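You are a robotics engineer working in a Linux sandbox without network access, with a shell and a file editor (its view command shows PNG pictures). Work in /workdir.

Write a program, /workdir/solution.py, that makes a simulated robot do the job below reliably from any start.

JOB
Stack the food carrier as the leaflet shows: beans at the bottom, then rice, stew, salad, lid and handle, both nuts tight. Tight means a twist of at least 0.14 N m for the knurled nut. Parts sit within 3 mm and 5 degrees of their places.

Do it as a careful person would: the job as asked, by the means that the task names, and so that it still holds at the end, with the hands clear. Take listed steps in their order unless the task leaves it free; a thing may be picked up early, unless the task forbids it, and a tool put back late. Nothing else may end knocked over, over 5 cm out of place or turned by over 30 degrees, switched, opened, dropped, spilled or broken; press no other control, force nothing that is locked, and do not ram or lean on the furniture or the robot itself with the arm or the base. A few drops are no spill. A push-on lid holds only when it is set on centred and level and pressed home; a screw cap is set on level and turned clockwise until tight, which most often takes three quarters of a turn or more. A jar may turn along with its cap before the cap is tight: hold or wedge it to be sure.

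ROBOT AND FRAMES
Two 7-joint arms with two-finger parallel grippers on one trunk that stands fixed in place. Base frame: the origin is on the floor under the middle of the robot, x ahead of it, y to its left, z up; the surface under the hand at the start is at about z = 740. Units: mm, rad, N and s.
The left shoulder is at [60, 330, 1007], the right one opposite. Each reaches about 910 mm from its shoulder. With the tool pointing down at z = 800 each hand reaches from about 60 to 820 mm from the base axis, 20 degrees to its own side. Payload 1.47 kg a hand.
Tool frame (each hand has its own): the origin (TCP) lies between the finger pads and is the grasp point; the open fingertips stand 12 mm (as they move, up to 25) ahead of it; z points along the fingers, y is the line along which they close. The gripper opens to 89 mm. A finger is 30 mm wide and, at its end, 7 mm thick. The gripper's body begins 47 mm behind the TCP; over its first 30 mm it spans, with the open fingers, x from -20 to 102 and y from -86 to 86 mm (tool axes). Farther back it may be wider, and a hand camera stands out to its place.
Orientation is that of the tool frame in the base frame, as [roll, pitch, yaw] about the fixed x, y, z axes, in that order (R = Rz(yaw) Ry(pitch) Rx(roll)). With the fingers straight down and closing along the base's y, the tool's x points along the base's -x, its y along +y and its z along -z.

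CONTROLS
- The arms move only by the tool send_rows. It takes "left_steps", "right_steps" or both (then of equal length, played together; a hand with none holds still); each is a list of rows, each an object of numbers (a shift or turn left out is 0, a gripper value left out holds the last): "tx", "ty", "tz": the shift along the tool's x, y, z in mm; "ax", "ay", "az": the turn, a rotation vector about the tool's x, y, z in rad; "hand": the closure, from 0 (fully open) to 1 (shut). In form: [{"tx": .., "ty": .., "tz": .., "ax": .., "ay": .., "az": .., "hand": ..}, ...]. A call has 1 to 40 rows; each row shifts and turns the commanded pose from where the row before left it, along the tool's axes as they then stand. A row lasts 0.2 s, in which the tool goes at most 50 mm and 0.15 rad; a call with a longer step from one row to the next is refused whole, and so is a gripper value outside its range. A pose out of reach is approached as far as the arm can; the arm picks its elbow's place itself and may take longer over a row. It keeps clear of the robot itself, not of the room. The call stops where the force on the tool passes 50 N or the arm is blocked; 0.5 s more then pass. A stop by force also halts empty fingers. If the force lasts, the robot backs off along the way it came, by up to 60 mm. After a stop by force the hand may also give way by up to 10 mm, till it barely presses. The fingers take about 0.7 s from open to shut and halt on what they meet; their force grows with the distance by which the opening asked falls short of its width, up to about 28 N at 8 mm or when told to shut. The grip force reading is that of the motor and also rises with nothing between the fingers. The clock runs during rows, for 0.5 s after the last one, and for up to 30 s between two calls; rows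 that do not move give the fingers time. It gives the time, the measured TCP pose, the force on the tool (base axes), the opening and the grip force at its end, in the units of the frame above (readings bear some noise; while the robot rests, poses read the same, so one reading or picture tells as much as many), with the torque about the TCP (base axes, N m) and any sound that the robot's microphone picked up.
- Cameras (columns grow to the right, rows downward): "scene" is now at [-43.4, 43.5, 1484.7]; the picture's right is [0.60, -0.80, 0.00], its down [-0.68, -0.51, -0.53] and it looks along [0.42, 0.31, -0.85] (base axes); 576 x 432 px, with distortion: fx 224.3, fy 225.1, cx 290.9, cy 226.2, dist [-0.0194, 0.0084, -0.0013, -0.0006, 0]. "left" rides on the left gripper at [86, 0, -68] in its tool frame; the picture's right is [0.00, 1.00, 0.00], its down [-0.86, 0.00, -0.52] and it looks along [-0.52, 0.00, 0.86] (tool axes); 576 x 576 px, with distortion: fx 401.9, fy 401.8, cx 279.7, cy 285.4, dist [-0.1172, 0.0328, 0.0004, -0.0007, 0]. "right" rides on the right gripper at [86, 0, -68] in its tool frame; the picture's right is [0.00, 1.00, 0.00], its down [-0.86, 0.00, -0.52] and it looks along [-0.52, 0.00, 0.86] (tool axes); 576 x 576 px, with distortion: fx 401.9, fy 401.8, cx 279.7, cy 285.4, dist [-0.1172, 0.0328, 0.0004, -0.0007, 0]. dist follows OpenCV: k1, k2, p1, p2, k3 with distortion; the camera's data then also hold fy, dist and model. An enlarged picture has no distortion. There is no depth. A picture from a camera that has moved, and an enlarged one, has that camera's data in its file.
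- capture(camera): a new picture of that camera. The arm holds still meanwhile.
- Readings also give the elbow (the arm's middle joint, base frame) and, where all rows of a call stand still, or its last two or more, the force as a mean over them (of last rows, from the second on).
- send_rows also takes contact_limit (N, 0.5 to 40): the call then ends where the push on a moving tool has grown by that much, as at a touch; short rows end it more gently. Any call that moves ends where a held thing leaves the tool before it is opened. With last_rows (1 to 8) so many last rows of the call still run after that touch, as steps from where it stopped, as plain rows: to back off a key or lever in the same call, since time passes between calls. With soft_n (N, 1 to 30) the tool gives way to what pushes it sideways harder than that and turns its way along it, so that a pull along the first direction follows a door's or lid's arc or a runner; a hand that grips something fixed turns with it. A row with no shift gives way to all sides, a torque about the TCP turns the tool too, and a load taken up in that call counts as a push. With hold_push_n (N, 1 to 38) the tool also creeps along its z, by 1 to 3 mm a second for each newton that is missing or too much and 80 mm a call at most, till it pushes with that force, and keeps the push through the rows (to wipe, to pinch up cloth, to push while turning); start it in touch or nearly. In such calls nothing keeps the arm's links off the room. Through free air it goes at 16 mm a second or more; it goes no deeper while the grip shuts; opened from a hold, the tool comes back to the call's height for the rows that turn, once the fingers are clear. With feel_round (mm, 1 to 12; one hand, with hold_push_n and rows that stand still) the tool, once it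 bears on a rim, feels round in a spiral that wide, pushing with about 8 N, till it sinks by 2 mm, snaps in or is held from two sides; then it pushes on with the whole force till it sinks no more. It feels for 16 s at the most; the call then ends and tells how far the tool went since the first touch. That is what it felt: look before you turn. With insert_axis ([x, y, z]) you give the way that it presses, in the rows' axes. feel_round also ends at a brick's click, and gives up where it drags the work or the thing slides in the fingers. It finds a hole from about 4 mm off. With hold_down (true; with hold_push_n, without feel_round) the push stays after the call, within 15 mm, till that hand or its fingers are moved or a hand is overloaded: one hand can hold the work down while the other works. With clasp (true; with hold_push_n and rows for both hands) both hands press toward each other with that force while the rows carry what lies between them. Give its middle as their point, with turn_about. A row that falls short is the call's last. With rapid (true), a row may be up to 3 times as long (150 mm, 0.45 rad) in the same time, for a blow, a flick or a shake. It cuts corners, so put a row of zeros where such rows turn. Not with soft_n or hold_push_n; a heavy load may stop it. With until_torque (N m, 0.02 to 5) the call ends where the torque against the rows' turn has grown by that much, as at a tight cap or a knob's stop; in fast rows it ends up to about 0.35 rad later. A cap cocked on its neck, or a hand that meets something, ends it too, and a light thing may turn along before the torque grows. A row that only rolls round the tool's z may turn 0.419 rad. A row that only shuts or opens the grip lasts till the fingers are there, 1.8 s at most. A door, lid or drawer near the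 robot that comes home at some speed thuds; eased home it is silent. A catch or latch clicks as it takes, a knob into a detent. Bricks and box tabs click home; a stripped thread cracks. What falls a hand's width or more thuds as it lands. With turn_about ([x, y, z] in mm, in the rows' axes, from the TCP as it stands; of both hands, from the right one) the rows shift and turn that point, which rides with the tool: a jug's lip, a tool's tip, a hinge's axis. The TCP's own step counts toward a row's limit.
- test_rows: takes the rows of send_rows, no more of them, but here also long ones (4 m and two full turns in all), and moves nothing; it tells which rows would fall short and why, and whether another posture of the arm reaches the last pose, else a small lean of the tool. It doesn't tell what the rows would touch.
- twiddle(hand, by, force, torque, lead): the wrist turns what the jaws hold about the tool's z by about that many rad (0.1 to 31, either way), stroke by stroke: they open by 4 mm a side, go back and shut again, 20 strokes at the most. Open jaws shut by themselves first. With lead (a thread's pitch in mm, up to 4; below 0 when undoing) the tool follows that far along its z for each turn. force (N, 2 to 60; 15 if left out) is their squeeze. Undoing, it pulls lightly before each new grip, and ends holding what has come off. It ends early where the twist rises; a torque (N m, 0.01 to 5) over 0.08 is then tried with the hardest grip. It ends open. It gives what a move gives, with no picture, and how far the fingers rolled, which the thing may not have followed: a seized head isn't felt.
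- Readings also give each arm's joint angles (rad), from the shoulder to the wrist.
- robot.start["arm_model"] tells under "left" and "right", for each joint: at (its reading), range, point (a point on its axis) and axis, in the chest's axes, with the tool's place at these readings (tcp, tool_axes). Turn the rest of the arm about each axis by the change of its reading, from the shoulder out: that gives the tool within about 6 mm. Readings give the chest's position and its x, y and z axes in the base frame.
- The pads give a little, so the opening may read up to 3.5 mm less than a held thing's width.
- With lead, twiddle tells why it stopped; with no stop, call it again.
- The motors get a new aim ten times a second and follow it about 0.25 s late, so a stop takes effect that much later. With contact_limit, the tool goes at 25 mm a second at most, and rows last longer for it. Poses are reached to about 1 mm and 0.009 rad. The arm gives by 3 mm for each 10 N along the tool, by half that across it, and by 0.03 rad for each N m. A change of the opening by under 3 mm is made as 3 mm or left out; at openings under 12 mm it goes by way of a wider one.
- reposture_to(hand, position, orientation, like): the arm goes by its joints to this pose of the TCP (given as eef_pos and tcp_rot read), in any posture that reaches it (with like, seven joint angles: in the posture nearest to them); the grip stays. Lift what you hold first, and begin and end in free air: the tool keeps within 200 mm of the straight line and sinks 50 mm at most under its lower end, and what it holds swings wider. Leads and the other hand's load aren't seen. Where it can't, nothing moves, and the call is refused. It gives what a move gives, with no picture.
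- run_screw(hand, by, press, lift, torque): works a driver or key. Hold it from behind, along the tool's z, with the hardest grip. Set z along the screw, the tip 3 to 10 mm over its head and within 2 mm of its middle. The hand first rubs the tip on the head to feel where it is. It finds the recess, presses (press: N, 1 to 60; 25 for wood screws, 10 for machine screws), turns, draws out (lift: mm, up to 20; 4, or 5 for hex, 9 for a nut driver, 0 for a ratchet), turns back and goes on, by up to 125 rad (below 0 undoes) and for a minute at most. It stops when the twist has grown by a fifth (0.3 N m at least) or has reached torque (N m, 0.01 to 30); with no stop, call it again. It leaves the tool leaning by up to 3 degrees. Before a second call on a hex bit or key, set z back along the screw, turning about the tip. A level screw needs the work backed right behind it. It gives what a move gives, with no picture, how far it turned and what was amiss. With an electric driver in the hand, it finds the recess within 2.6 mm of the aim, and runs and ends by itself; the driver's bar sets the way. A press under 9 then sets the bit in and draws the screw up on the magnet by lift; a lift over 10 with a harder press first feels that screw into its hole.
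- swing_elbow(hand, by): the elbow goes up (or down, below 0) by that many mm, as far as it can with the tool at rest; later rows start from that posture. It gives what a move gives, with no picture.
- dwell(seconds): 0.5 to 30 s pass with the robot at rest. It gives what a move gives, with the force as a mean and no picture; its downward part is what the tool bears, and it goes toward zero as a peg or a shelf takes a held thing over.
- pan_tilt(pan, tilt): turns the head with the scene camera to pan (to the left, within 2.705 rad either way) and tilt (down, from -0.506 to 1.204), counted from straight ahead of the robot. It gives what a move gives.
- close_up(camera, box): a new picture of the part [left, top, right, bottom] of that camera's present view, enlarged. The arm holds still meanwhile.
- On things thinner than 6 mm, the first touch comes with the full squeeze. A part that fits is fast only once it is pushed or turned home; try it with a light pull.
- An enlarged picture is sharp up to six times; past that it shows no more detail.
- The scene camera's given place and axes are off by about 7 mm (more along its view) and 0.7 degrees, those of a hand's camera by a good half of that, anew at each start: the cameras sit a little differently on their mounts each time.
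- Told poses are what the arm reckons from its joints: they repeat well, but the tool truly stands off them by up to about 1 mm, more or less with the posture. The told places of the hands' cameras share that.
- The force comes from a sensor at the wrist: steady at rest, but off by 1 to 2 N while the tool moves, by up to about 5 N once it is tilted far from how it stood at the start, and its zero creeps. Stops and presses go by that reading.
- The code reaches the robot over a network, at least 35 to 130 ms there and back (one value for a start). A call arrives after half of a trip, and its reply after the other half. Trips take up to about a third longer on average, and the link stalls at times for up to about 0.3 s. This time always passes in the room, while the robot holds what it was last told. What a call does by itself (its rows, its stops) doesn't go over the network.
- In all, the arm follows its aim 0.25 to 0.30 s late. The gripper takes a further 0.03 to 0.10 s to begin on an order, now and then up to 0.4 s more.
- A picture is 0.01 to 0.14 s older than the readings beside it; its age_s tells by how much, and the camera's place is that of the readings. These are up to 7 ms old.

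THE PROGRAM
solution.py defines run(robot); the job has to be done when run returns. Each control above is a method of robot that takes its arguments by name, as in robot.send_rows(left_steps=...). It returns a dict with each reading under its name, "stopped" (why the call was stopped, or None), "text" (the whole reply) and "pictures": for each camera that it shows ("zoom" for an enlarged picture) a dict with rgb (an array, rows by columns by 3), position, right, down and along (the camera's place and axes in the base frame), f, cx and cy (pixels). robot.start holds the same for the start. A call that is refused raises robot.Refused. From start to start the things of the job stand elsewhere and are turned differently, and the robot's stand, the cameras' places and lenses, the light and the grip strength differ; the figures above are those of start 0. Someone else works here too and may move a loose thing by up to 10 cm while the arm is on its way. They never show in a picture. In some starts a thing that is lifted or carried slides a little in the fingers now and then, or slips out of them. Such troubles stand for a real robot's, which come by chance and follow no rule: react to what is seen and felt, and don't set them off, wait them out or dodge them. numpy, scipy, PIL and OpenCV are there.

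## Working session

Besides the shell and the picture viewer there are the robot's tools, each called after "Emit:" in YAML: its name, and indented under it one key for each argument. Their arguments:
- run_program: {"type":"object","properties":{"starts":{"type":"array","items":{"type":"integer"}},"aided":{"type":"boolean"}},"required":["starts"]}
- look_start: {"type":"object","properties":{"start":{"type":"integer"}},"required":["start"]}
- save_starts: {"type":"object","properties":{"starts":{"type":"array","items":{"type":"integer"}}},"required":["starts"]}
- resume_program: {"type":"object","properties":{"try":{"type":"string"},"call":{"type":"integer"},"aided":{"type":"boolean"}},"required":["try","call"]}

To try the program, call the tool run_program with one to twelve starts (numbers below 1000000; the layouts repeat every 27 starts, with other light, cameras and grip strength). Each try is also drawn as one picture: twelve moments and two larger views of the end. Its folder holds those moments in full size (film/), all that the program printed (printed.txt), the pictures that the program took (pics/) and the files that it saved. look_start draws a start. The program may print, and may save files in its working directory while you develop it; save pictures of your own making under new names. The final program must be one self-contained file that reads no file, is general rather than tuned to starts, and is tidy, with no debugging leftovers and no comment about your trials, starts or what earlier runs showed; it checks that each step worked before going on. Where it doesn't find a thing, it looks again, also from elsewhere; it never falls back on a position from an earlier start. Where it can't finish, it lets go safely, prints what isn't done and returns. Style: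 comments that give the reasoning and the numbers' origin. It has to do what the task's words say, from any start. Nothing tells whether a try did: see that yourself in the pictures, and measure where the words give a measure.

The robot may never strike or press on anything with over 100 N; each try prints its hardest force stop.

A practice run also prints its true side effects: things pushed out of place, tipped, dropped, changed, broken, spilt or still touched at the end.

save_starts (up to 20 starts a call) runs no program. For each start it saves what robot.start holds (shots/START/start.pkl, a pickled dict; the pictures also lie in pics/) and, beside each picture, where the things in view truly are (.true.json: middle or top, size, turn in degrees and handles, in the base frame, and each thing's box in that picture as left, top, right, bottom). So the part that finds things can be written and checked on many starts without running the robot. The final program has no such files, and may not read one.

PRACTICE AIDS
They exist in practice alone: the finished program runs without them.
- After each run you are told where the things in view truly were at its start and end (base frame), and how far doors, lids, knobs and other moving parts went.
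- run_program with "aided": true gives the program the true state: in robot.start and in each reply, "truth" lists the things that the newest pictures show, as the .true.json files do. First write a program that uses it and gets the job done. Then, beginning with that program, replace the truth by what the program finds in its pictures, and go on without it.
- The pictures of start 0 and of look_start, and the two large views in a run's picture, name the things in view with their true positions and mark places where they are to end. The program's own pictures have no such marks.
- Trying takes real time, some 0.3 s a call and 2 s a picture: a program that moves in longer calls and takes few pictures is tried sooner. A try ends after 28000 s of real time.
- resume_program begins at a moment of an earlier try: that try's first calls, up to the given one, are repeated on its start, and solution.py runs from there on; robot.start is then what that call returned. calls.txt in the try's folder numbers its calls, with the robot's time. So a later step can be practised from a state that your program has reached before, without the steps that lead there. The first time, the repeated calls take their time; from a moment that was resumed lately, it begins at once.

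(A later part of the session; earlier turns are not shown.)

```bash
cd /workdir && cat src/p3.py
```

```text
# ---------------------------------------------------------------- the arm
class Trouble(Exception):
    """A step didn't work out, in a way that is worth another attempt."""


class Arm:
    """One arm, moved by poses of its tool.

    The tool's turn is told by its roll, the angle from the arm's outward
    direction to the camera's side, and by its lean away from the shoulder.
    """

    # From the arm's model: the TCP lies 247 mm ahead of the wrist and 76 mm
    # beside it, and the arm stretches to 649 mm.  A straight arm settles slowly.
    WRIST_BACK, WRIST_ASIDE, STRETCH = 247.0, 76.0, 641.0
    # The last joint turns 3.05 rad either way; the elbow's swing uses some of it.
    ROLL = 2.6
    ROW_TURN, ROW_ROLL, ROWS = 0.14, 0.41, 40      # just under the limits of send_rows

    def __init__(self, robot, side):
        self.robot, self.side, self.mount = robot, side, Mount()
        chest = Pose(robot.start["chest position"], np.transpose(robot.start["chest axes"]))
        self.shoulder = chest.place(robot.start["arm_model"][side]["point"][0])
        self.read(robot.start)
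        # Rows are steps from the commanded pose, which is never told: `aim` is
        # the estimate of it, and `fixes` counts the readings that it rests on.
        self.aim, self.fixes = self.pose, 1

    def read(self, reply):
        def reading(name):
            return np.array(reply[f"{self.side}_{name}"])
        self.pose = Pose(reading("eef_pos"), Rotation.from_euler("xyz", reading("tcp_rot")).as_matrix())
        self.force, self.moment = reading("force"), reading("moment")
        self.opening = float(reading("grip_width"))
        self.last_joint = reading("joint angles")[-1] * (1 if self.side == "left" else -1)
        return reply["stopped"]

    # Geometry.
    def azimuth(self, point):
        return bearing(point - self.shoulder)

    def at(self, azimuth, radius, z):
        return self.shoulder * [1, 1, 0] + radius * heading(azimuth) + z * UP

    def posed(self, point, roll=0.0, lean=0.0):
        azimuth = self.azimuth(point)
        return Pose(point, turn(-lean * heading(azimuth + np.pi / 2)) @ turn_z(azimuth + roll) @ DOWN)

    def attitude(self, pose):
        """The tool's roll, and the turn from straight down to its z axis."""
        axis = np.cross(-UP, pose.R[:, 2])
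        swing = axis * pose.tilt / max(length(axis), 1e-9)
        return wrap(bearing(turn(-swing) @ pose.R[:, 0]) - self.azimuth(pose.p)), swing

    def slack(self, pose):
        """By how much the arm could stretch farther at this pose."""
        wrist = pose.local(self.shoulder) + [0, 0, self.WRIST_BACK]
        return self.STRETCH - np.hypot(wrist[2], length(wrist[:2]) - self.WRIST_ASIDE)

    def can_take(self, pose):
        return self.slack(pose) >= 0 and abs(self.attitude(pose)[0]) <= self.ROLL

    def drawn_in(self, pose, more=0.0):
        """The pose, brought as much nearer as the arm needs to reach it."""
        inward = -heading(self.azimuth(pose.p))
        while self.slack(pose) < 0 and apart(pose.p, self.shoulder) > 300:
            pose = pose.shifted(2 * inward)
        return pose.shifted(more * inward)

    def between(self, start, end, step):
        """A pose a row, on a straight line; the wrist rolls the way that is open to it."""
        (roll, swing), (end_roll, end_swing) = self.attitude(start), self.attitude(end)
        if length(turn_vector(start.R.T @ self.aim.R)) < 0.1:
            # Half a turn is the same either way round; the joint tells which it is.
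            roll = self.last_joint + wrap(roll - self.last_joint)
        yaw = roll + self.azimuth(start.p)
        by = end_roll + self.azimuth(end.p) - yaw
        if abs(wrap(by)) < 0.1 and abs(roll) > self.ROLL:
            by = wrap(by)
        count = int(np.ceil(max(length(end.p - start.p) / step, 1e-3,
                                np.hypot(by, length(end_swing - swing)) / self.ROW_TURN)))
        return [Pose(start.p + share * (end.p - start.p),
                     turn(swing + share * (end_swing - swing)) @ turn_z(yaw + share * by) @ DOWN)
                for share in np.arange(1, count + 1) / count]

    def through(self, corners, step):
        """A pose a row, from corner to corner."""
        way = []
        for start, end in zip(corners, corners[1:]):
            if length(start.step_to(end)) > 1e-6:
                # A row at rest keeps the lagging arm from cutting the corner.
                way += way[-1:] + self.between(start, end, step)
        return way

    # Motion.
    def rows(self, poses, opening=None):
        rows = []
        for before, after in zip([self.aim] + poses, poses):
            step = before.inverse() @ after
            rows.append(dict(zip(("tx", "ty", "tz", "ax", "ay", "az"),
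                                 np.round([*step.p, *turn_vector(step.R)], 6).tolist())))
            if opening is not None:
                rows[-1]["hand"] = 1 - opening / FULL_OPENING
        return rows

    def follow(self, poses, opening=None, **stops):
        """Go through the poses; True if one of the stops asked for ended the way."""
        for first in range(0, len(poses), self.ROWS):
            some = poses[first:first + self.ROWS]
            rows = {self.side + "_steps": self.rows(some, opening)}
            stopped = self.read(self.robot.send_rows(**rows, **stops))
            if not stopped:
                self.aim = some[-1]
                continue
            if "row's line" in stopped:
                self.aim = self.nearest_on([self.aim] + some)
            else:
                self.aim, self.fixes = self.pose, 1
            if "asked" not in stopped:
                raise Trouble(stopped.split(";")[0])
            return True
        return False

    def nearest_on(self, way):
        """The pose on this way that is nearest to the tool."""
        weights, best = np.repeat([1.0, 100.0], 3) ** 2, []      # a rad counts as 100 mm
        for before, after in zip(way, way[1:]):
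            step, gone = before.step_to(after), before.step_to(self.pose)
            share = np.clip(gone * step @ weights / max(step ** 2 @ weights, 1e-9), 0, 1)
            best.append(((gone - share * step) ** 2 @ weights, before.nudged(share * step)))
        return min(best, key=lambda pair: pair[0])[1]

    def go(self, goal, step=35.0, opening=None):
        self.run(self.between(self.aim, goal, step), opening)

    def run(self, poses, opening=None):
        """Go through free air, and make sure of arriving."""
        goal = poses[-1]
        # The arm lags by 0.3 s: a row at rest lets it arrive before a picture.
        self.follow(poses + [goal], opening)
        for _ in range(3):
            miss = self.pose.step_to(goal)
            if length(miss[:3]) < 4 and length(miss[3:]) < 0.03:
                return
            self.rest(1.0)
            self.aim, self.fixes = self.pose, 1
            self.follow(self.between(self.aim, goal, 20.0) + [goal])
        raise Trouble("the arm doesn't get to its aim")

    def feel(self, goal, step, force):
        """Go gently toward a pose; True if the tool met something."""
        return self.follow(self.between(self.aim, goal, step), contact_limit=force)

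    def spin(self, roll, step=ROW_ROLL, **stops):
        """Turn the tool about its own z to this roll."""
        by = self.attitude(self.aim)[0] - roll
        count = int(abs(by) / step) + 1
        poses = [self.aim @ Pose([0, 0, 0], turn_z(by * (row + 1) / count)) for row in range(count)]
        return self.follow(poses + poses[-1:], **stops)

    def grip(self, opening):
        self.follow([self.aim], opening)

    def rest(self, seconds):
        self.read(self.robot.dwell(seconds=seconds))

    def look(self):
        picture = self.robot.capture(camera=self.side)["pictures"][self.side]
        view = View(picture, self.mount, self.pose, self.opening)
        # The tool stops up to 1 mm off its aim, now here, now there.  Chasing
        # that would double it, so the aim follows the mean of the last few.
        self.pose, self.fixes = view.tool, min(self.fixes + 1, 4)
        self.aim = self.aim.nudged(self.aim.step_to(self.pose) / self.fixes)
        return view
```

```bash
cd /workdir && cat -n src/p4.py | sed -n 1,340p
```

```text
     1	
     2	# ---------------------------------------------------------------- the job
     3	# Where each part's origin ends up, in the frame's frame, in the leaflet's order.
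     4	SEATS = {**{name: [0, 0, DISH_FLOOR + level * PAN_PITCH] for level, name in enumerate(PANS)},
     5	         "lid": [0, 0, 166.0], "handle": [0, 0, 166.0 + KNOB_TOP],
     6	         "nut 1": [ROD_X, 0, 166.0 + KNOB_TOP + STRAP_TOP],
     7	         "nut 2": [-ROD_X, 0, 166.0 + KNOB_TOP + STRAP_TOP]}
     8	ROUND = ("lid", "nut")
     9	# A nut drops this far down before its thread takes; under the thread the rod
    10	# is a little thicker, and a hole that rubs on it catches at that step.
    11	NUT_START, THREAD_END = 200.4, 191.0
    12	# The wrist screws from this roll to its opposite.  The twist asked is the task's
    13	# 0.14 N m and twice the sensor's noise.
    14	STROKE, TWIST = 2.3, 0.2
    15	PADS = 16.0                       # the fingers press this far ahead of the TCP
    16	# The width that the fingers meet, and how far they open to get round it.
    17	GRIPS = {**{name: (4.5, 27.0) for name in PANS},
    18	         "lid": (2 * KNOB_RADIUS, 62.0), "handle": (2 * BAR_RADIUS, 36.0), "nut": (2 * NUT_RADIUS, 42.0)}
    19	# Azimuth from the shoulder and distance of the views over the table; those
    20	# after the first three are for things that these don't show.
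    21	OVERVIEWS = [(0.75, 580), (0.15, 580), (-0.45, 580), (-0.15, 430), (0.45, 430), (1.05, 500),
    22	             (0.5, 700), (-0.2, 700), (-0.8, 600)]
    23	
    24	
    25	class Job:
    26	    def __init__(self, robot):
    27	        self.arm = Arm(robot, "left")
    28	        self.finder, self.ground = None, None
    29	        self.places = {}        # the loose things and the frame, in the base frame
    30	        self.stack = {}         # the parts on the carrier, in the frame's frame
    31	        self.held, self.in_hand = None, None      # a name, and its pose in the tool frame
    32	        self.spot = None        # where on the table the load can be stood if need be
    33	        self.last_seen = None   # the place of the part that is being worked on
    34	
    35	    # ------------------------------------------------------------ keeping clear
    36	    def obstacles(self, but):
    37	        things = {**self.places, **{name: self.frame @ pose for name, pose in self.stack.items()
    38	                                    if "frame" in self.places}}
    39	        return np.vstack([np.zeros((0, 3))] + [pose.place(SKINS[kind(name)])
    40	                                               for name, pose in things.items() if name not in but])
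    41	
    42	    def clearance(self, tools, opening=None, but=(), loaded=True):
    43	        """How near hand and load come to the things round them, up to 40 mm."""
    44	        points, least = self.obstacles(but), 40.0
    45	        hand = hand_blocks(self.arm.opening if opening is None else opening)
    46	        for tool in tools:
    47	            near = tool.local(points[length(points - tool.place([0, 0, -100])) < 260])
    48	            if len(near):
    49	                least = min(least, *(block.gap(near) for block in hand))
    50	                if self.held and loaded:
    51	                    near = self.in_hand.local(near)
    52	                    least = min(least, *(block.gap(near) for block in BLOCKS[kind(self.held)]))
    53	        return least
    54	
    55	    def cruising_height(self):
    56	        """The TCP's height at which fingers and load pass 14 mm over the carrier."""
    57	        top = SEATS["handle"][2] + BAR_Z + BAR_RADIUS if "handle" in self.stack else ROD_TOP
    58	        hang = self.in_hand.place(SKINS[kind(self.held)])[:, 2].max() if self.held else 0.0
    59	        return TABLE + top + 14 + max(hang, 30.0)
    60	
    61	    def travel(self, goal, opening=None, low=False, step=None):
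    62	        """Up, across and down, by a detour if the leaflet or the rods are in the way."""
    63	        arm, cruise = self.arm, self.cruising_height()
    64	        step = step or (24.0 if self.held else 42.0)      # food is carried at 120 mm a second
    65	        enough = min(20.0, self.clearance([goal], opening)) - 1.5
    66	        best = (-1.0, None)
    67	        for height, inward in [(TABLE, 0)] * low + [(cruise + higher, inward)
    68	                                                    for inward in (0, 70, 140) for higher in (0, 70)]:
    69	            top = arm.drawn_in(arm.aim.at_height(max(arm.aim.p[2], height)))
    70	            corners = [top, arm.drawn_in(top, inward),
    71	                       arm.drawn_in(goal.at_height(max(goal.p[2], height)), inward), goal]
    72	            # Straight up is the way the hand came; only the rest needs judging.
    73	            gap = self.clearance([top] + arm.through(corners, step), opening)
    74	            if gap > best[0] + 1:
    75	                best = (gap, corners)
    76	            if gap >= enough:
    77	                break
    78	        if best[0] < min(enough, 4.0):
    79	            raise Trouble("there is no free way")
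    80	        arm.run(arm.through([arm.aim] + best[1], step) or [goal], opening)
    81	
    82	    # ------------------------------------------------------------ seeing
    83	    @property
    84	    def frame(self):
    85	        return self.places["frame"]
    86	
    87	    def look(self):
    88	        """A picture; it also tells how the load now lies in the fingers."""
    89	        view = self.arm.look()
    90	        if self.held:
    91	            self.see_load(view)
    92	            view.hide(view.tool @ self.in_hand, [block.skin() for block in BLOCKS[kind(self.held)]])
    93	        return view
    94	
    95	    def see_load(self, view):
    96	        name = kind(self.held)
    97	        if abs(self.arm.opening - GRIPS[name][0]) > 3.0:
    98	            raise Trouble(f"the fingers have lost their hold on the {name}")
    99	        pads = view.tool.backed(-PADS)
   100	
   101	        def starts():
   102	            # Between the pads a load can only slide and pivot; mostly it does neither.
   103	            for doubt, slide, pivot in [(0.35, 0, 0)] + [(1, slide, pivot) for pivot in (0, 0.1, -0.1)
   104	                                                         for slide in (0, 6, 12, -6)]:
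   105	                moved = pads @ Pose([0, 0, slide], turn([0, pivot, 0])) @ pads.inverse()
   106	                guess = moved @ view.tool @ self.in_hand
   107	                rolling = 0.05 if name == "handle" else 0.025
   108	                yield guess, doubt * hinged_spread(guess, pads, [2, 0.8, 3], [rolling, 0.04, 0.025])
   109	
   110	        result = best_fit([view], OUTLINES[name], starts())
   111	        if not result.good(0.7, 0.2):
   112	            raise Trouble(f"the {name} doesn't lie in the fingers as it should")
   113	        self.in_hand = view.tool.inverse() @ result.pose
   114	
   115	    def overview(self, azimuth, radius):
   116	        # Leaning by 0.54 rad, the hand's camera looks straight down, from 480 mm.
   117	        self.travel(self.arm.posed(self.arm.at(azimuth, radius, TABLE + 380), lean=0.54), FULL_OPENING)
   118	        return self.look()
   119	
   120	    def missing(self):
   121	        return [name for name in ("frame", *SEATS)
   122	                if name not in self.places and name not in self.stack and name != self.held]
   123	
   124	    def admit(self, found):
   125	        """Enter new finds on the map, the best first, if their place is free."""
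   126	        for what, result in sorted(found, key=lambda find: -find[1].quality * find[1].seen ** 0.3):
   127	            names = [name for name in self.missing() if kind(name) == what]
   128	            # Two parts' middles are at least their half widths apart.
   129	            taken = any(apart(result.pose.p, pose.p)
   130	                        < 0.8 * (BLOCKS[what][0].half[1] + BLOCKS[kind(other)][0].half[1])
   131	                        for other, pose in self.places.items() if other != "leaflet")
   132	            if names and not taken:
   133	                self.places[names[0]] = result.pose.at_height(TABLE)
   134	
   135	    def survey(self):
   136	        """Find all things, and with their help the camera's true place."""
   137	        arm = self.arm
   138	        arm.go(arm.drawn_in(arm.aim.at_height(TABLE + 380)))
   139	        views = [self.overview(*where) for where in OVERVIEWS[:3]]
   140	        self.finder = Finder(views, arm.shoulder)
   141	        self.admit([find for view in views for find in self.finder.find(view, OUTLINES)])
   142	        for where in OVERVIEWS[3:]:
   143	            if self.missing():
   144	                views.append(self.overview(*where))
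   145	                self.admit(self.finder.find(views[-1], map(kind, self.missing())))
   146	        if "frame" not in self.places:
   147	            raise Trouble("the frame is nowhere to be seen")
   148	        # The table is convex: all between the things that stand on it is table too.
   149	        self.ground = cv2.convexHull(np.float32([pose.p[:2] for pose in self.places.values()]))
   150	        leaflet = self.finder.leaflet(views, self.frame)
   151	        if leaflet:
   152	            self.places["leaflet"] = leaflet
   153	        over = self.frame.p - 30 * heading(arm.azimuth(self.frame.p)) + (ROD_TOP + 64) * UP
   154	        for roll in (-2.0, 0.0, 2.0):
   155	            self.travel(arm.drawn_in(arm.posed(over, roll)))
   156	            views.append(self.look())
   157	        parts = {name: pose for name, pose in self.places.items() if name != "leaflet"}
   158	        for doubt in (1.0, 0.3):
   159	            calibrate(arm.mount, views, parts, doubt)
   160	        arm.mount.known = True
   161	        self.places.update(parts)
   162	
   163	    def top(self):
   164	        """The carrier's topmost wide part, and its pose in the frame's frame."""
   165	        names = [name for name in self.stack if kind(name) != "nut"]
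   166	        return (names[-1], self.stack[names[-1]]) if names else ("frame", Pose([0, 0, 0], np.eye(3)))
   167	
   168	    def rods_outline(self, eye, sides=(1, -1)):
   169	        """The rods' bare ends, or the nuts on them."""
   170	        pans = [name for name in self.stack if name in PANS]
   171	        bare = (SEATS["nut 1"][2] + 1 if "handle" in self.stack else
   172	                SEATS[pans[-1]][2] + EAR_TOP + 8 if pans else 15.0)
   173	        nuts = {np.sign(pose.p[0]): pose for name, pose in self.stack.items() if kind(name) == "nut"}
   174	        return np.vstack([posed_outline(nut_outline, nuts[side], eye) if side in nuts
   175	                          else rod_outline(eye, side, bare) for side in sides])
   176	
   177	    def carrier_outline(self, eye):
   178	        name, pose = self.top()
   179	        if name == "frame":
   180	            return frame_outline(eye)
   181	        edges = [posed_outline(OUTLINES[name], pose, eye)]
   182	        if name == "lid":         # it is round: the ears under it show the turn
   183	            edges.append(posed_outline(lambda e: past_rim(PAN_EARS, e, PAN_HEIGHT),
   184	                                       self.stack[PANS[-1]], eye))
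   185	        return np.vstack(edges)
   186	
   187	    def refresh(self, view):
   188	        """Check the map against a picture: things may have been moved or dropped."""
   189	        before = self.places.get("frame")
   190	        for name, pose in list(self.places.items()):
   191	            if name == "leaflet":
   192	                continue
   193	            outline = self.carrier_outline if name == "frame" else OUTLINES[kind(name)]
   194	            edges = Edges(view, outline, pose)
   195	            if edges.count > 0.6 * edges.total and self.in_plain_sight(view, name):
   196	                result = fit([view], outline, pose, flat_spread(3.0, 0.03 * (kind(name) not in ROUND)))
   197	                if result.good(0.5):
   198	                    self.places[name] = result.pose
   199	                else:
   200	                    del self.places[name]
   201	        loose = [kind(name) for name in self.missing() if name != "frame" or not self.stack]
   202	        if loose:
   203	            self.admit(self.finder.find(view, loose))
   204	        if "frame" in self.missing() and self.stack:
   205	            name, pose = self.top()
   206	            for _, result in self.finder.find(view, [name], TABLE + pose.p[2]):
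   207	                guess = self.finder.turned(view, self.carrier_outline, standing(result.pose.p))
   208	                self.places["frame"] = fit([view], self.carrier_outline, guess, flat_spread(2, 0.03)).pose
   209	        if before and "frame" in self.places and abs(wrap(self.frame.yaw - before.yaw)) > np.pi / 2:
   210	            self.places["frame"] = standing(self.frame.p, self.frame.yaw + np.pi)
   211	
   212	    def in_plain_sight(self, view, name):
   213	        """Seen from fairly straight above, and not past the carrier or the leaflet."""
   214	        eye, point = view.camera.p, self.places[name].p
   215	        if apart(eye, point) > 0.8 * (eye[2] - point[2]):
   216	            return False
   217	        if name == "frame":       # a part that has fallen on it hides it
   218	            return all(apart(pose.p, point) > 100 for other, pose in self.places.items()
   219	                       if other not in ("frame", "leaflet"))
   220	        sight = np.linspace(point + 50 * UP, eye, 20)
   221	        others = self.obstacles([other for other in self.places if other not in ("frame", "leaflet")])
   222	        return not len(others) or length(others[::3, None] - sight).min() > 30
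   223	
   224	    def search(self, name, last_seen=None):
   225	        """Look where a thing was last, then all over the table."""
   226	        near = [] if last_seen is None else [
   227	            (self.arm.azimuth(last_seen), np.clip(apart(last_seen, self.arm.shoulder) - 90, 380, 700))]
   228	        for where in near + OVERVIEWS:
   229	            if name in self.places:
   230	                return
   231	            self.refresh(self.overview(*where))
   232	        if name not in self.places:
   233	            raise Trouble(f"the {kind(name)} is nowhere to be seen")
   234	
   235	    def sight_rod(self, seat):
   236	        """Measure a rod from close by, with the wrist as it will be over the seat."""
   237	        arm, tool = self.arm, self.frame @ seat @ self.in_hand.inverse()
   238	        # A nut's own rod, else the one on the camera's side.
   239	        side = np.sign(seat.p[0] or tool.R[:, 0] @ self.frame.R[:, 0])
   240	        tip = self.frame.place([side * ROD_X, 0, ROD_TOP])
   241	
   242	        def merit(pose):
   243	            sight = (pose @ self.in_hand).local(np.linspace(pose.place(CAMERA), tip, 30))
   244	            free = min(block.gap(sight) for block in BLOCKS[kind(self.held)])
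   245	            return min(free, 9.0) + min(arm.slack(pose), 0.0)
   246	
   247	        # The tip is to lie nearly under the camera, where its height hardly counts.
   248	        poses = [Pose(tip - tool.R @ [x, y, 0], tool.R).at_height(self.cruising_height())
   249	                 for x, y in ((55, 0), (62, 32), (62, -32), (78, 35), (78, -35))]
   250	        self.travel(arm.drawn_in(max(poses, key=merit)))
   251	        result = fit([self.look()], lambda eye: self.rods_outline(eye, [side]), self.frame,
   252	                     flat_spread(1.5, 0.0, 0.3))
   253	        if not result.good(0.45, 0.3):
   254	            del self.places["frame"]
   255	            raise Trouble("the rod isn't where it was")
   256	        self.places["frame"] = result.pose
   257	
   258	    # ------------------------------------------------------------ picking up
   259	    def grasps(self, name):
   260	        """The tool poses in which the part can be taken."""
   261	        place = self.places[name]
   262	        if name in PANS:
   263	            # By the wall, 72 degrees from an ear: there the hand passes the rods
   264	            # and its camera sees that ear.  The tips stay 1 mm over the food.
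   265	            for ear in (0, np.pi):
   266	                for side in (1, -1):
   267	                    at = ear + side * np.radians(72)
   268	                    point = 56.3 * heading(at) + (FOOD_TOP + 1 + finger_reach(27)) * UP
   269	                    yield place @ Pose(point, turn_z(at - side * np.pi / 2) @ DOWN)
   270	        elif name == "handle":
   271	            # The bar is round, so the hand may lean over it, away from the carrier.
   272	            for ear in (0, np.pi):
   273	                for lean in (0.0, 0.2, -0.2, 0.4, -0.4):
   274	                    yield place @ Pose(BAR_Z * UP, turn_z(ear) @ turn([lean, 0, 0]) @ DOWN).backed(7)
   275	        else:
   276	            floor = place.place([0, 0, LID_FACE + 1.2 if name == "lid" else 2.5])
   277	            reach = finger_reach(GRIPS[kind(name)][0])
   278	            for roll in (0.0, 0.8, -0.8, 1.6, -1.6):
   279	                yield self.arm.posed(floor + reach * UP, roll)
   280	            # Leaning outward, the hand reaches farther.  The fingertip, 30 mm
   281	            # wide, then grips with its lower corner.
   282	            for lean in np.arange(0.15, 1.0, 0.07):
   283	                for swerve in (0.0, 0.25, -0.25, 0.5, -0.5):      # to pass the leaflet
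   284	                    axes = turn_z(swerve) @ self.arm.posed(floor, lean=lean).R
   285	                    ahead = heading(self.arm.azimuth(floor) + swerve)
   286	                    yield Pose(floor - axes @ [-15, 0, reach] - max(1.0, 15 - 20 * lean) * ahead, axes)
   287	
   288	    def settings(self, name, in_hand):
   289	        """The seats (in the frame's frame) that differ in the part's turn only."""
   290	        if kind(name) not in ROUND:
   291	            return [Pose(SEATS[name], turn_z(yaw)) for yaw in (0, np.pi)]
   292	        point = np.array(SEATS[name], float)
   293	        if name == "lid":
   294	            point[:2] = self.stack[PANS[-1]].p[:2]
   295	        outward = self.arm.azimuth(self.frame.place(point)) - self.frame.yaw
   296	        return [Pose(point, turn_z(outward + roll - in_hand.inverse().yaw)) for roll in (0, 0.8, -0.8)]
   297	
   298	    def ease(self, tools, opening, but):
   299	        """How much room and reach these tool poses leave, in mm; below 0 if none."""
   300	        slack = min(self.arm.slack(tool) for tool in tools)
   301	        roll = max(abs(self.arm.attitude(tool)[0]) for tool in tools)
   302	        if slack < 0 or roll > Arm.ROLL:
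   303	            return -1.0
   304	        gap = self.clearance(tools, opening, but, loaded=False)
   305	        return min(gap, 25.0) + min(slack, 30.0) / 4 + (Arm.ROLL - roll) if gap > 3 else -1.0
   306	
   307	    def best_setting(self, name, in_hand):
   308	        """The seat that is easiest for this grip, and its ease."""
   309	        best = (-1.0, None)
   310	        for seat in self.settings(name, in_hand):
   311	            low = self.frame @ seat @ in_hand.inverse()
   312	            high = low.raised(ROD_TOP + 8 - seat.p[2])
   313	            tools = [low.raised(by) for by in np.linspace(0, high.p[2] - low.p[2], 6)]
   314	            ease = self.ease(tools, GRIPS[kind(name)][0 if kind(name) == "nut" else 1],
   315	                             [name, *self.stack])
   316	            if ease > best[0] and low.tilt < (0.5 if name == "handle" else 0.12):
   317	                best = (ease, seat)
   318	        return best
   319	
   320	    def best_grasp(self, name):
   321	        """The grasp that suits both ends of the way; failing that, its start."""
   322	        def merit(tool):
   323	            ease = self.ease([tool, self.arm.drawn_in(tool.backed(40))], GRIPS[kind(name)][1], [name])
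   324	            if ease < 0:
   325	                return -np.inf
   326	            onward = self.best_setting(name, tool.inverse() @ self.places[name])[0]
   327	            return ease - 30 * tool.tilt + (onward if onward >= 0 else -100)
   328	
   329	        tool = max(self.grasps(name), key=merit)
   330	        if merit(tool) == -np.inf:
   331	            raise Trouble(f"the {kind(name)} is out of the hand's reach")
   332	        return self.places[name].inverse() @ tool
   333	
   334	    def pick(self, name):
   335	        """Close the fingers on a part; tells the grasp, in the part's frame."""
   336	        arm, (width, opening) = self.arm, GRIPS[kind(name)]
   337	        grasp, expected = self.best_grasp(name), self.places[name]
   338	        over = (expected @ grasp).backed(40)
   339	        self.travel(arm.drawn_in(over.at_height(max(over.p[2], self.cruising_height()))), opening)
   340	        self.refresh(self.look())
```

```bash
cd /workdir && cat -n src/p4.py | sed -n 340,645p
```

```text
   340	        self.refresh(self.look())
   341	        if self.missing_of(name, "frame") or apart(self.places[name].p, expected.p) > 15:
   342	            raise Trouble("things aren't where they were")
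   343	        # From just above, where the fingers are still clear of it, look once more.
   344	        self.travel(arm.drawn_in((self.places[name] @ grasp).backed(40)), low=True)
   345	        spread = flat_spread(2.5, 0.03 * (kind(name) not in ROUND), 0.7)
   346	        result = fit([self.look()], OUTLINES[kind(name)], self.places.pop(name), spread)
   347	        if not result.good(0.6, 0.25):
   348	            raise Trouble(f"the {kind(name)} isn't where it was")
   349	        tool = result.pose @ grasp
   350	        arm.go(arm.drawn_in(tool.backed(30)), 10.0)
   351	        if arm.feel(tool, 5.0, 4.0) and tool.local(arm.pose.p)[2] < -4:
   352	            self.let_go(name)
   353	            raise Trouble(f"the fingers met something on their way to the {kind(name)}")
   354	        arm.follow([arm.aim])
   355	        arm.grip(0.0)
   356	        if abs(arm.opening - width) > 3.0:
   357	            self.let_go(name)
   358	            raise Trouble(f"the fingers didn't close on the {kind(name)}")
   359	        self.held, self.in_hand = name, grasp.inverse()
   360	        return grasp
   361	
   362	    def missing_of(self, *names):
   363	        return any(name not in self.places for name in names)
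   364	
   365	    # ------------------------------------------------------------ carrying
   366	    def free_spot(self):
   367	        """A place beside the carrier where the load can stand, turned as it is to be set on."""
   368	        arm, name = self.arm, self.held
   369	        part, seat = arm.aim @ self.in_hand, self.best_setting(name, self.in_hand)[1]
   370	        spots = [standing(self.frame.p + radius * heading(angle)).p
   371	                 for radius in range(160, 341, 30) for angle in np.arange(0, 2 * np.pi, 0.2)]
   372	        spots = [spot for spot in spots if 330 < apart(spot, arm.shoulder) < 670
   373	                 and cv2.pointPolygonTest(self.ground, spot[:2].tolist(), False) > 0]
   374	        best = (-1.0, part)
   375	        for spot in sorted(spots, key=lambda spot: apart(spot, part.p) + 2 * apart(spot, self.frame.p)):
   376	            if seat:
   377	                yaws = [(self.frame @ seat).yaw]
   378	            elif kind(name) in ROUND:
   379	                yaws = [part.yaw + arm.azimuth(spot) - arm.azimuth(part.p)]
   380	            else:                 # ears across the arm's direction leave the choice of either side
   381	                yaws = arm.azimuth(spot) + np.array([0.5, -0.5]) * np.pi
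   382	            for yaw in yaws:
   383	                tool = standing(spot, yaw) @ self.in_hand.inverse()
   384	                column = [tool.raised(by) for by in range(0, 221, 55)]
   385	                if all(map(arm.can_take, column)):
   386	                    gap = self.clearance(column, GRIPS[kind(name)][1])
   387	                    if gap > best[0] + 2:
   388	                        best = (gap, standing(spot, yaw))
   389	            if best[0] >= 25:
   390	                break
   391	        return best[1]
   392	
   393	    def carry(self, grasp):
   394	        """Bring the load up beside the carrier, checking on the way that the grip holds.
   395	
   396	        It stays low for as long as it can, so that a slip does it no harm.
   397	        """
   398	        arm, name = self.arm, self.held
   399	
   400	        def check():
   401	            self.look()
   402	            slid = self.in_hand.local(PADS * UP)[2] - grasp.place(PADS * UP)[2]
   403	            if slid > 3.5:        # sag and the pads' give account for up to 2 mm
   404	                raise Trouble(f"the {kind(name)} has slid in the fingers")
   405	
   406	        self.spot = self.free_spot()
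   407	        arm.go(arm.drawn_in(arm.aim.raised(16)), 5.0)
   408	        check()
   409	        tool = self.spot @ self.in_hand.inverse()
   410	        way = arm.between(arm.aim, tool.raised(16), 24.0)
   411	        if self.clearance(way) > 8:
   412	            arm.run(way)
   413	            check()
   414	        if not self.best_setting(name, self.in_hand)[1]:
   415	            return False
   416	        self.travel(arm.drawn_in(tool.at_height(self.cruising_height())))
   417	        check()
   418	        return True
   419	
   420	    # ------------------------------------------------------------ putting down
   421	    def let_go(self, name):
   422	        """Open, and draw the fingers straight back out of the way."""
   423	        arm, self.held = self.arm, None
   424	        arm.grip(GRIPS[kind(name)][1])
   425	        arm.go(arm.drawn_in(arm.aim.backed(34)), 12.0)
   426	
   427	    def set_down(self):
   428	        """Stand the load on its spot, gently: the grip may be failing."""
   429	        arm, name = self.arm, self.held
   430	        tool = self.spot @ self.in_hand.inverse()
   431	        if apart(arm.aim.p, tool.p) > 20 or arm.aim.p[2] > tool.p[2] + 70:
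   432	            # A pan that has swung down in the fingers hangs up to 70 mm lower.
   433	            self.travel(tool.raised(70), low=True, step=12.0)
   434	        arm.feel(tool.raised(-3), 3.0, 4.0)
   435	        self.last_seen = self.spot.p
   436	        self.let_go(name)
   437	
   438	    def line_up(self, seat, height):
   439	        """Bring the load over its seat, its underside at this height in the frame."""
   440	        arm, target = self.arm, self.frame @ seat.at_height(height)
   441	        self.travel(target @ self.in_hand.inverse())
   442	        for _ in range(3):
   443	            self.look()
   444	            marks = self.marks()
   445	            if apart((arm.pose @ self.in_hand).place(marks), target.place(marks)).max() < 0.9:
   446	                return
   447	            arm.go(target @ self.in_hand.inverse(), 3.0)
   448	
   449	    def marks(self):
   450	        """The points of the load that have to be over their places: its holes, or its middle."""
   451	        name = kind(self.held)
   452	        return [[0, 0, 0]] if name in ROUND else [[side * ROD_X, 0, HOLE_Z[name]] for side in (1, -1)]
   453	
   454	    def lower(self, seat, rest, stages):
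   455	        """Feel the load down till it rests at this height in the frame.
   456	
   457	        Each stage is a height, a step and a force.  Where the load catches it
   458	        is lifted off, levelled and shifted a little, each time another way.
   459	        """
   460	        arm, nudge, catches = self.arm, np.zeros(3), 0
   461	
   462	        def tool(height):
   463	            return (self.frame @ seat.at_height(height) @ self.in_hand.inverse()).shifted(nudge)
   464	
   465	        def reached():
   466	            marks = np.array(self.marks())
   467	            return (self.frame.local((arm.pose @ self.in_hand).place(marks)) - marks)[:, 2].max()
   468	
   469	        for number, (height, step, force) in enumerate(stages):
   470	            while True:
   471	                arm.feel(tool(height), step, force)
   472	                if number == 0 and self.held != "lid":
   473	                    self.look()   # an ear on a rod's tip may just tip the load in the fingers
   474	                stuck_at = reached()
   475	                if stuck_at < max(height, rest) + 2.0:
   476	                    break
   477	                arm.go(arm.aim.raised(4), 4.0)
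   478	                catches += 1
   479	                if catches > 9:
   480	                    raise Trouble(f"the {kind(self.held)} sticks {stuck_at - rest:.0f} mm over its seat")
   481	                self.look()
   482	                # Steps of 2.4 rad spread evenly over the 1.7 mm of play.
   483	                nudge = 0.57 * np.sqrt(catches) * heading(2.4 * catches)
   484	                arm.go(tool(stuck_at + 3), 3.0)
   485	
   486	    def put_on(self, name):
   487	        """Set the load on the carrier."""
   488	        seat = self.best_setting(name, self.in_hand)[1]
   489	        self.sight_rod(seat)
   490	        rest = NUT_START if kind(name) == "nut" else seat.p[2]
   491	        stages = [(rest - 2, 1.2, 4.0 if name == "handle" else 6.0)]
   492	        if name in PANS:
   493	            # Slowly over the rods' ends: a miss shows as a touch before it can
   494	            # cock the pan in the fingers, which takes about 4 N on an ear.
   495	            stages[:0] = [(THREAD_END - 3 - HOLE_Z[name], 1.2, 3.0), (rest + 9, 5.0, 5.0)]
   496	        self.line_up(seat, rest + 12 if name == "lid" else ROD_TOP + 4 - HOLE_Z[kind(name)])
   497	        self.lower(seat, rest, stages)
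   498	
   499	    def draw_nearer(self):
   500	        """With a pan still in the grip, slide the carrier in till a nut can be set on either rod."""
   501	        arm = self.arm
   502	        tools = [arm.posed(self.frame.place([side * ROD_X, 0, ROD_TOP + 46])) for side in (1, -1)]
   503	        need = max(length(arm.drawn_in(tool).p - tool.p) for tool in tools)
   504	        if need > 0:
   505	            shift = -(need + 3) * heading(arm.azimuth(self.frame.p))
   506	            arm.go(arm.aim.shifted(shift), 2.0)
   507	            self.places["frame"] = self.frame.shifted(shift)
   508	
   509	    def inspect(self, name):
   510	        """Look whether the part sits on the carrier; enter it there or on the map."""
   511	        arm = self.arm
   512	        roll = np.clip(arm.attitude(arm.aim)[0], -2.0, 2.0)
   513	        over = arm.posed(self.frame.p, roll).at_height(self.cruising_height() + 15)
   514	        self.travel(arm.drawn_in(over.shifted(-25 * over.R[:, 0])))
   515	        arm.grip(FULL_OPENING)
   516	        view = self.look()
   517	        part = fit([view], OUTLINES[name], self.frame @ Pose(SEATS[name], np.eye(3)),
   518	                   flat_spread(3.0, 0.05 * (name != "lid"), 3.0, 0.03))
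   519	        if not part.good(0.6):
   520	            return False
   521	        # At this height and level, a part is on the rods or in the pan below,
   522	        # which leaves it less play than the task allows.
   523	        pose = self.frame.inverse() @ part.pose
   524	        miss = pose.p - SEATS[name]
   525	        if length(miss[:2]) > 8 or abs(miss[2]) > 2.5 or pose.tilt > 0.06:
   526	            self.places[name] = part.pose
   527	            return False
   528	        guess = self.frame if name == "lid" else standing(part.pose.p, part.pose.yaw)
   529	        self.stack[name] = guess.inverse() @ part.pose
   530	        rods = fit([view], self.rods_outline, guess, flat_spread(1.2, 0.012, 0.3))
   531	        self.places["frame"] = rods.pose if rods.good(0.6) else guess
   532	        self.stack[name] = self.frame.inverse() @ part.pose
   533	        return True
   534	
   535	    # ------------------------------------------------------------ the nuts
   536	    def sight_nut(self, guess):
   537	        """Measure the nut under the hand from two sides, as the wrist rolls back."""
   538	        arm, views = self.arm, []
   539	        for roll in (min(arm.attitude(arm.aim)[0], 0.0), STROKE):
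   540	            arm.spin(roll)
   541	            views.append(self.look())
   542	            views[-1].hide(self.frame @ self.stack["handle"], [BLOCKS["handle"][1].skin()])
   543	        return fit(views, nut_outline, guess, flat_spread(1.5, 0.0, 2.5, 0.02))
   544	
   545	    def screw(self, name):
   546	        """Turn a nut down its rod till it is tight; False if it isn't on the rod."""
   547	        arm, seat = self.arm, np.array(SEATS[name], float)
   548	        nut = standing(self.frame.place(seat), z=self.frame.p[2] + NUT_START)
   549	
   550	        def tool(tips):
   551	            point = standing(nut.p).place((seat[2] + tips + finger_reach(2 * NUT_RADIUS)) * UP)
   552	            return arm.posed(point, np.clip(arm.attitude(arm.aim)[0], -STROKE, STROKE))
   553	
   554	        # Opened by just 2.5 mm a side, the fingers turn clear of the handle's bar.
   555	        loose, stops = 2 * NUT_RADIUS + 5, 0
   556	        self.travel(tool(34), loose, low=True)
   557	        for stroke in range(20):      # the 6.5 turns of thread take nine
   558	            result = self.sight_nut(nut)
   559	            gap = result.pose.p[2] - self.frame.p[2] - seat[2]
   560	            if not result.good(0.55, 0.25):
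   561	                return False
   562	            if gap > NUT_START - seat[2] + 2.5:
   563	                self.places[name] = result.pose
   564	                return False
   565	            # The turning fingers draw the carrier about a little.
   566	            self.places["frame"] = self.frame.shifted((result.pose.p - nut.p) * [1, 1, 0])
   567	            nut = standing(result.pose.p, z=result.pose.p[2])
   568	            if stops >= 2 and gap < 1.2:
   569	                self.stack[name] = self.frame.inverse() @ nut
   570	                self.let_go(name)
   571	                return True
   572	            # Fingertips 5 mm over the strap cover the knurl all the way down.
   573	            if stroke == 0 or apart(arm.pose.p, nut.p) > 1.2:
   574	                arm.feel(tool(5), 4.0, 5.0)
   575	            arm.grip(0.0)
   576	            # A stop comes 0.25 s late: near the end, turn slowly.
   577	            stopped = arm.spin(-STROKE, Arm.ROW_ROLL if gap > 1.8 else 0.1, until_torque=TWIST)
   578	            stops = stops + 1 if stopped else 0
   579	            arm.grip(loose)
   580	        raise Trouble("the nut doesn't get tight")
   581	
   582	    # ------------------------------------------------------------ the whole
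   583	    def settle(self, name):
   584	        """Whether a part that was let go over its seat is in place, or can be brought home."""
   585	        return self.screw(name) if kind(name) == "nut" else self.inspect(name)
   586	
   587	    def attempt(self, name):
   588	        """One go at bringing a part from wherever it is to its seat."""
   589	        if self.held:
   590	            self.set_down()
   591	        self.search("frame")
   592	        # What slips from the fingers over its seat may well fall into it.
   593	        if (name not in self.places and self.last_seen is not None
   594	                and apart(self.last_seen, self.frame.place(SEATS[name])) < 15 and self.settle(name)):
   595	            return True
   596	        self.search(name, self.last_seen)
   597	        self.last_seen = self.places[name].p
   598	        if not self.carry(self.pick(name)):
   599	            return False
   600	        self.put_on(name)
   601	        if name in PANS:
   602	            self.draw_nearer()
   603	        self.last_seen = self.frame.place(SEATS[name])
   604	        self.let_go(name)
   605	        return self.settle(name)
   606	
   607	    def assemble(self, name):
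   608	        self.last_seen = None
   609	        for _ in range(8):
   610	            try:
   611	                if self.attempt(name):
   612	                    return True
   613	            except Trouble as trouble:
   614	                print(f"{name}: {trouble}")
   615	                if self.held and self.arm.opening < GRIPS[kind(name)][0] - 2.0:
   616	                    self.last_seen, self.held = (self.arm.pose @ self.in_hand).p, None
   617	        return False
   618	
   619	    def withdraw(self):
   620	        """Leave the load on the table, if there is one, and take the hand away."""
   621	        arm = self.arm
   622	        if self.held:
   623	            self.set_down()
   624	        self.travel(arm.posed(arm.at(0.3, 380, TABLE + 360)))
   625	
   626	
   627	def run(robot):
   628	    other = Arm(robot, "right")
   629	    job = Job(robot)
   630	    try:
   631	        other.go(other.posed(other.at(0.1, 280, TABLE + 360), other.attitude(other.aim)[0]), 45.0)
   632	        job.survey()
   633	        for name in SEATS:
   634	            # Only the second nut doesn't depend on the part before it.
   635	            if not job.assemble(name) and kind(name) != "nut":
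   636	                break
   637	        job.withdraw()
   638	    except (Trouble, robot.Refused) as trouble:
   639	        print(trouble)
   640	    undone = [name for name in SEATS if name not in job.stack]
   641	    print("Not in place: " + ", ".join(undone) if undone else "The carrier is stacked and both nuts are tight.")
```

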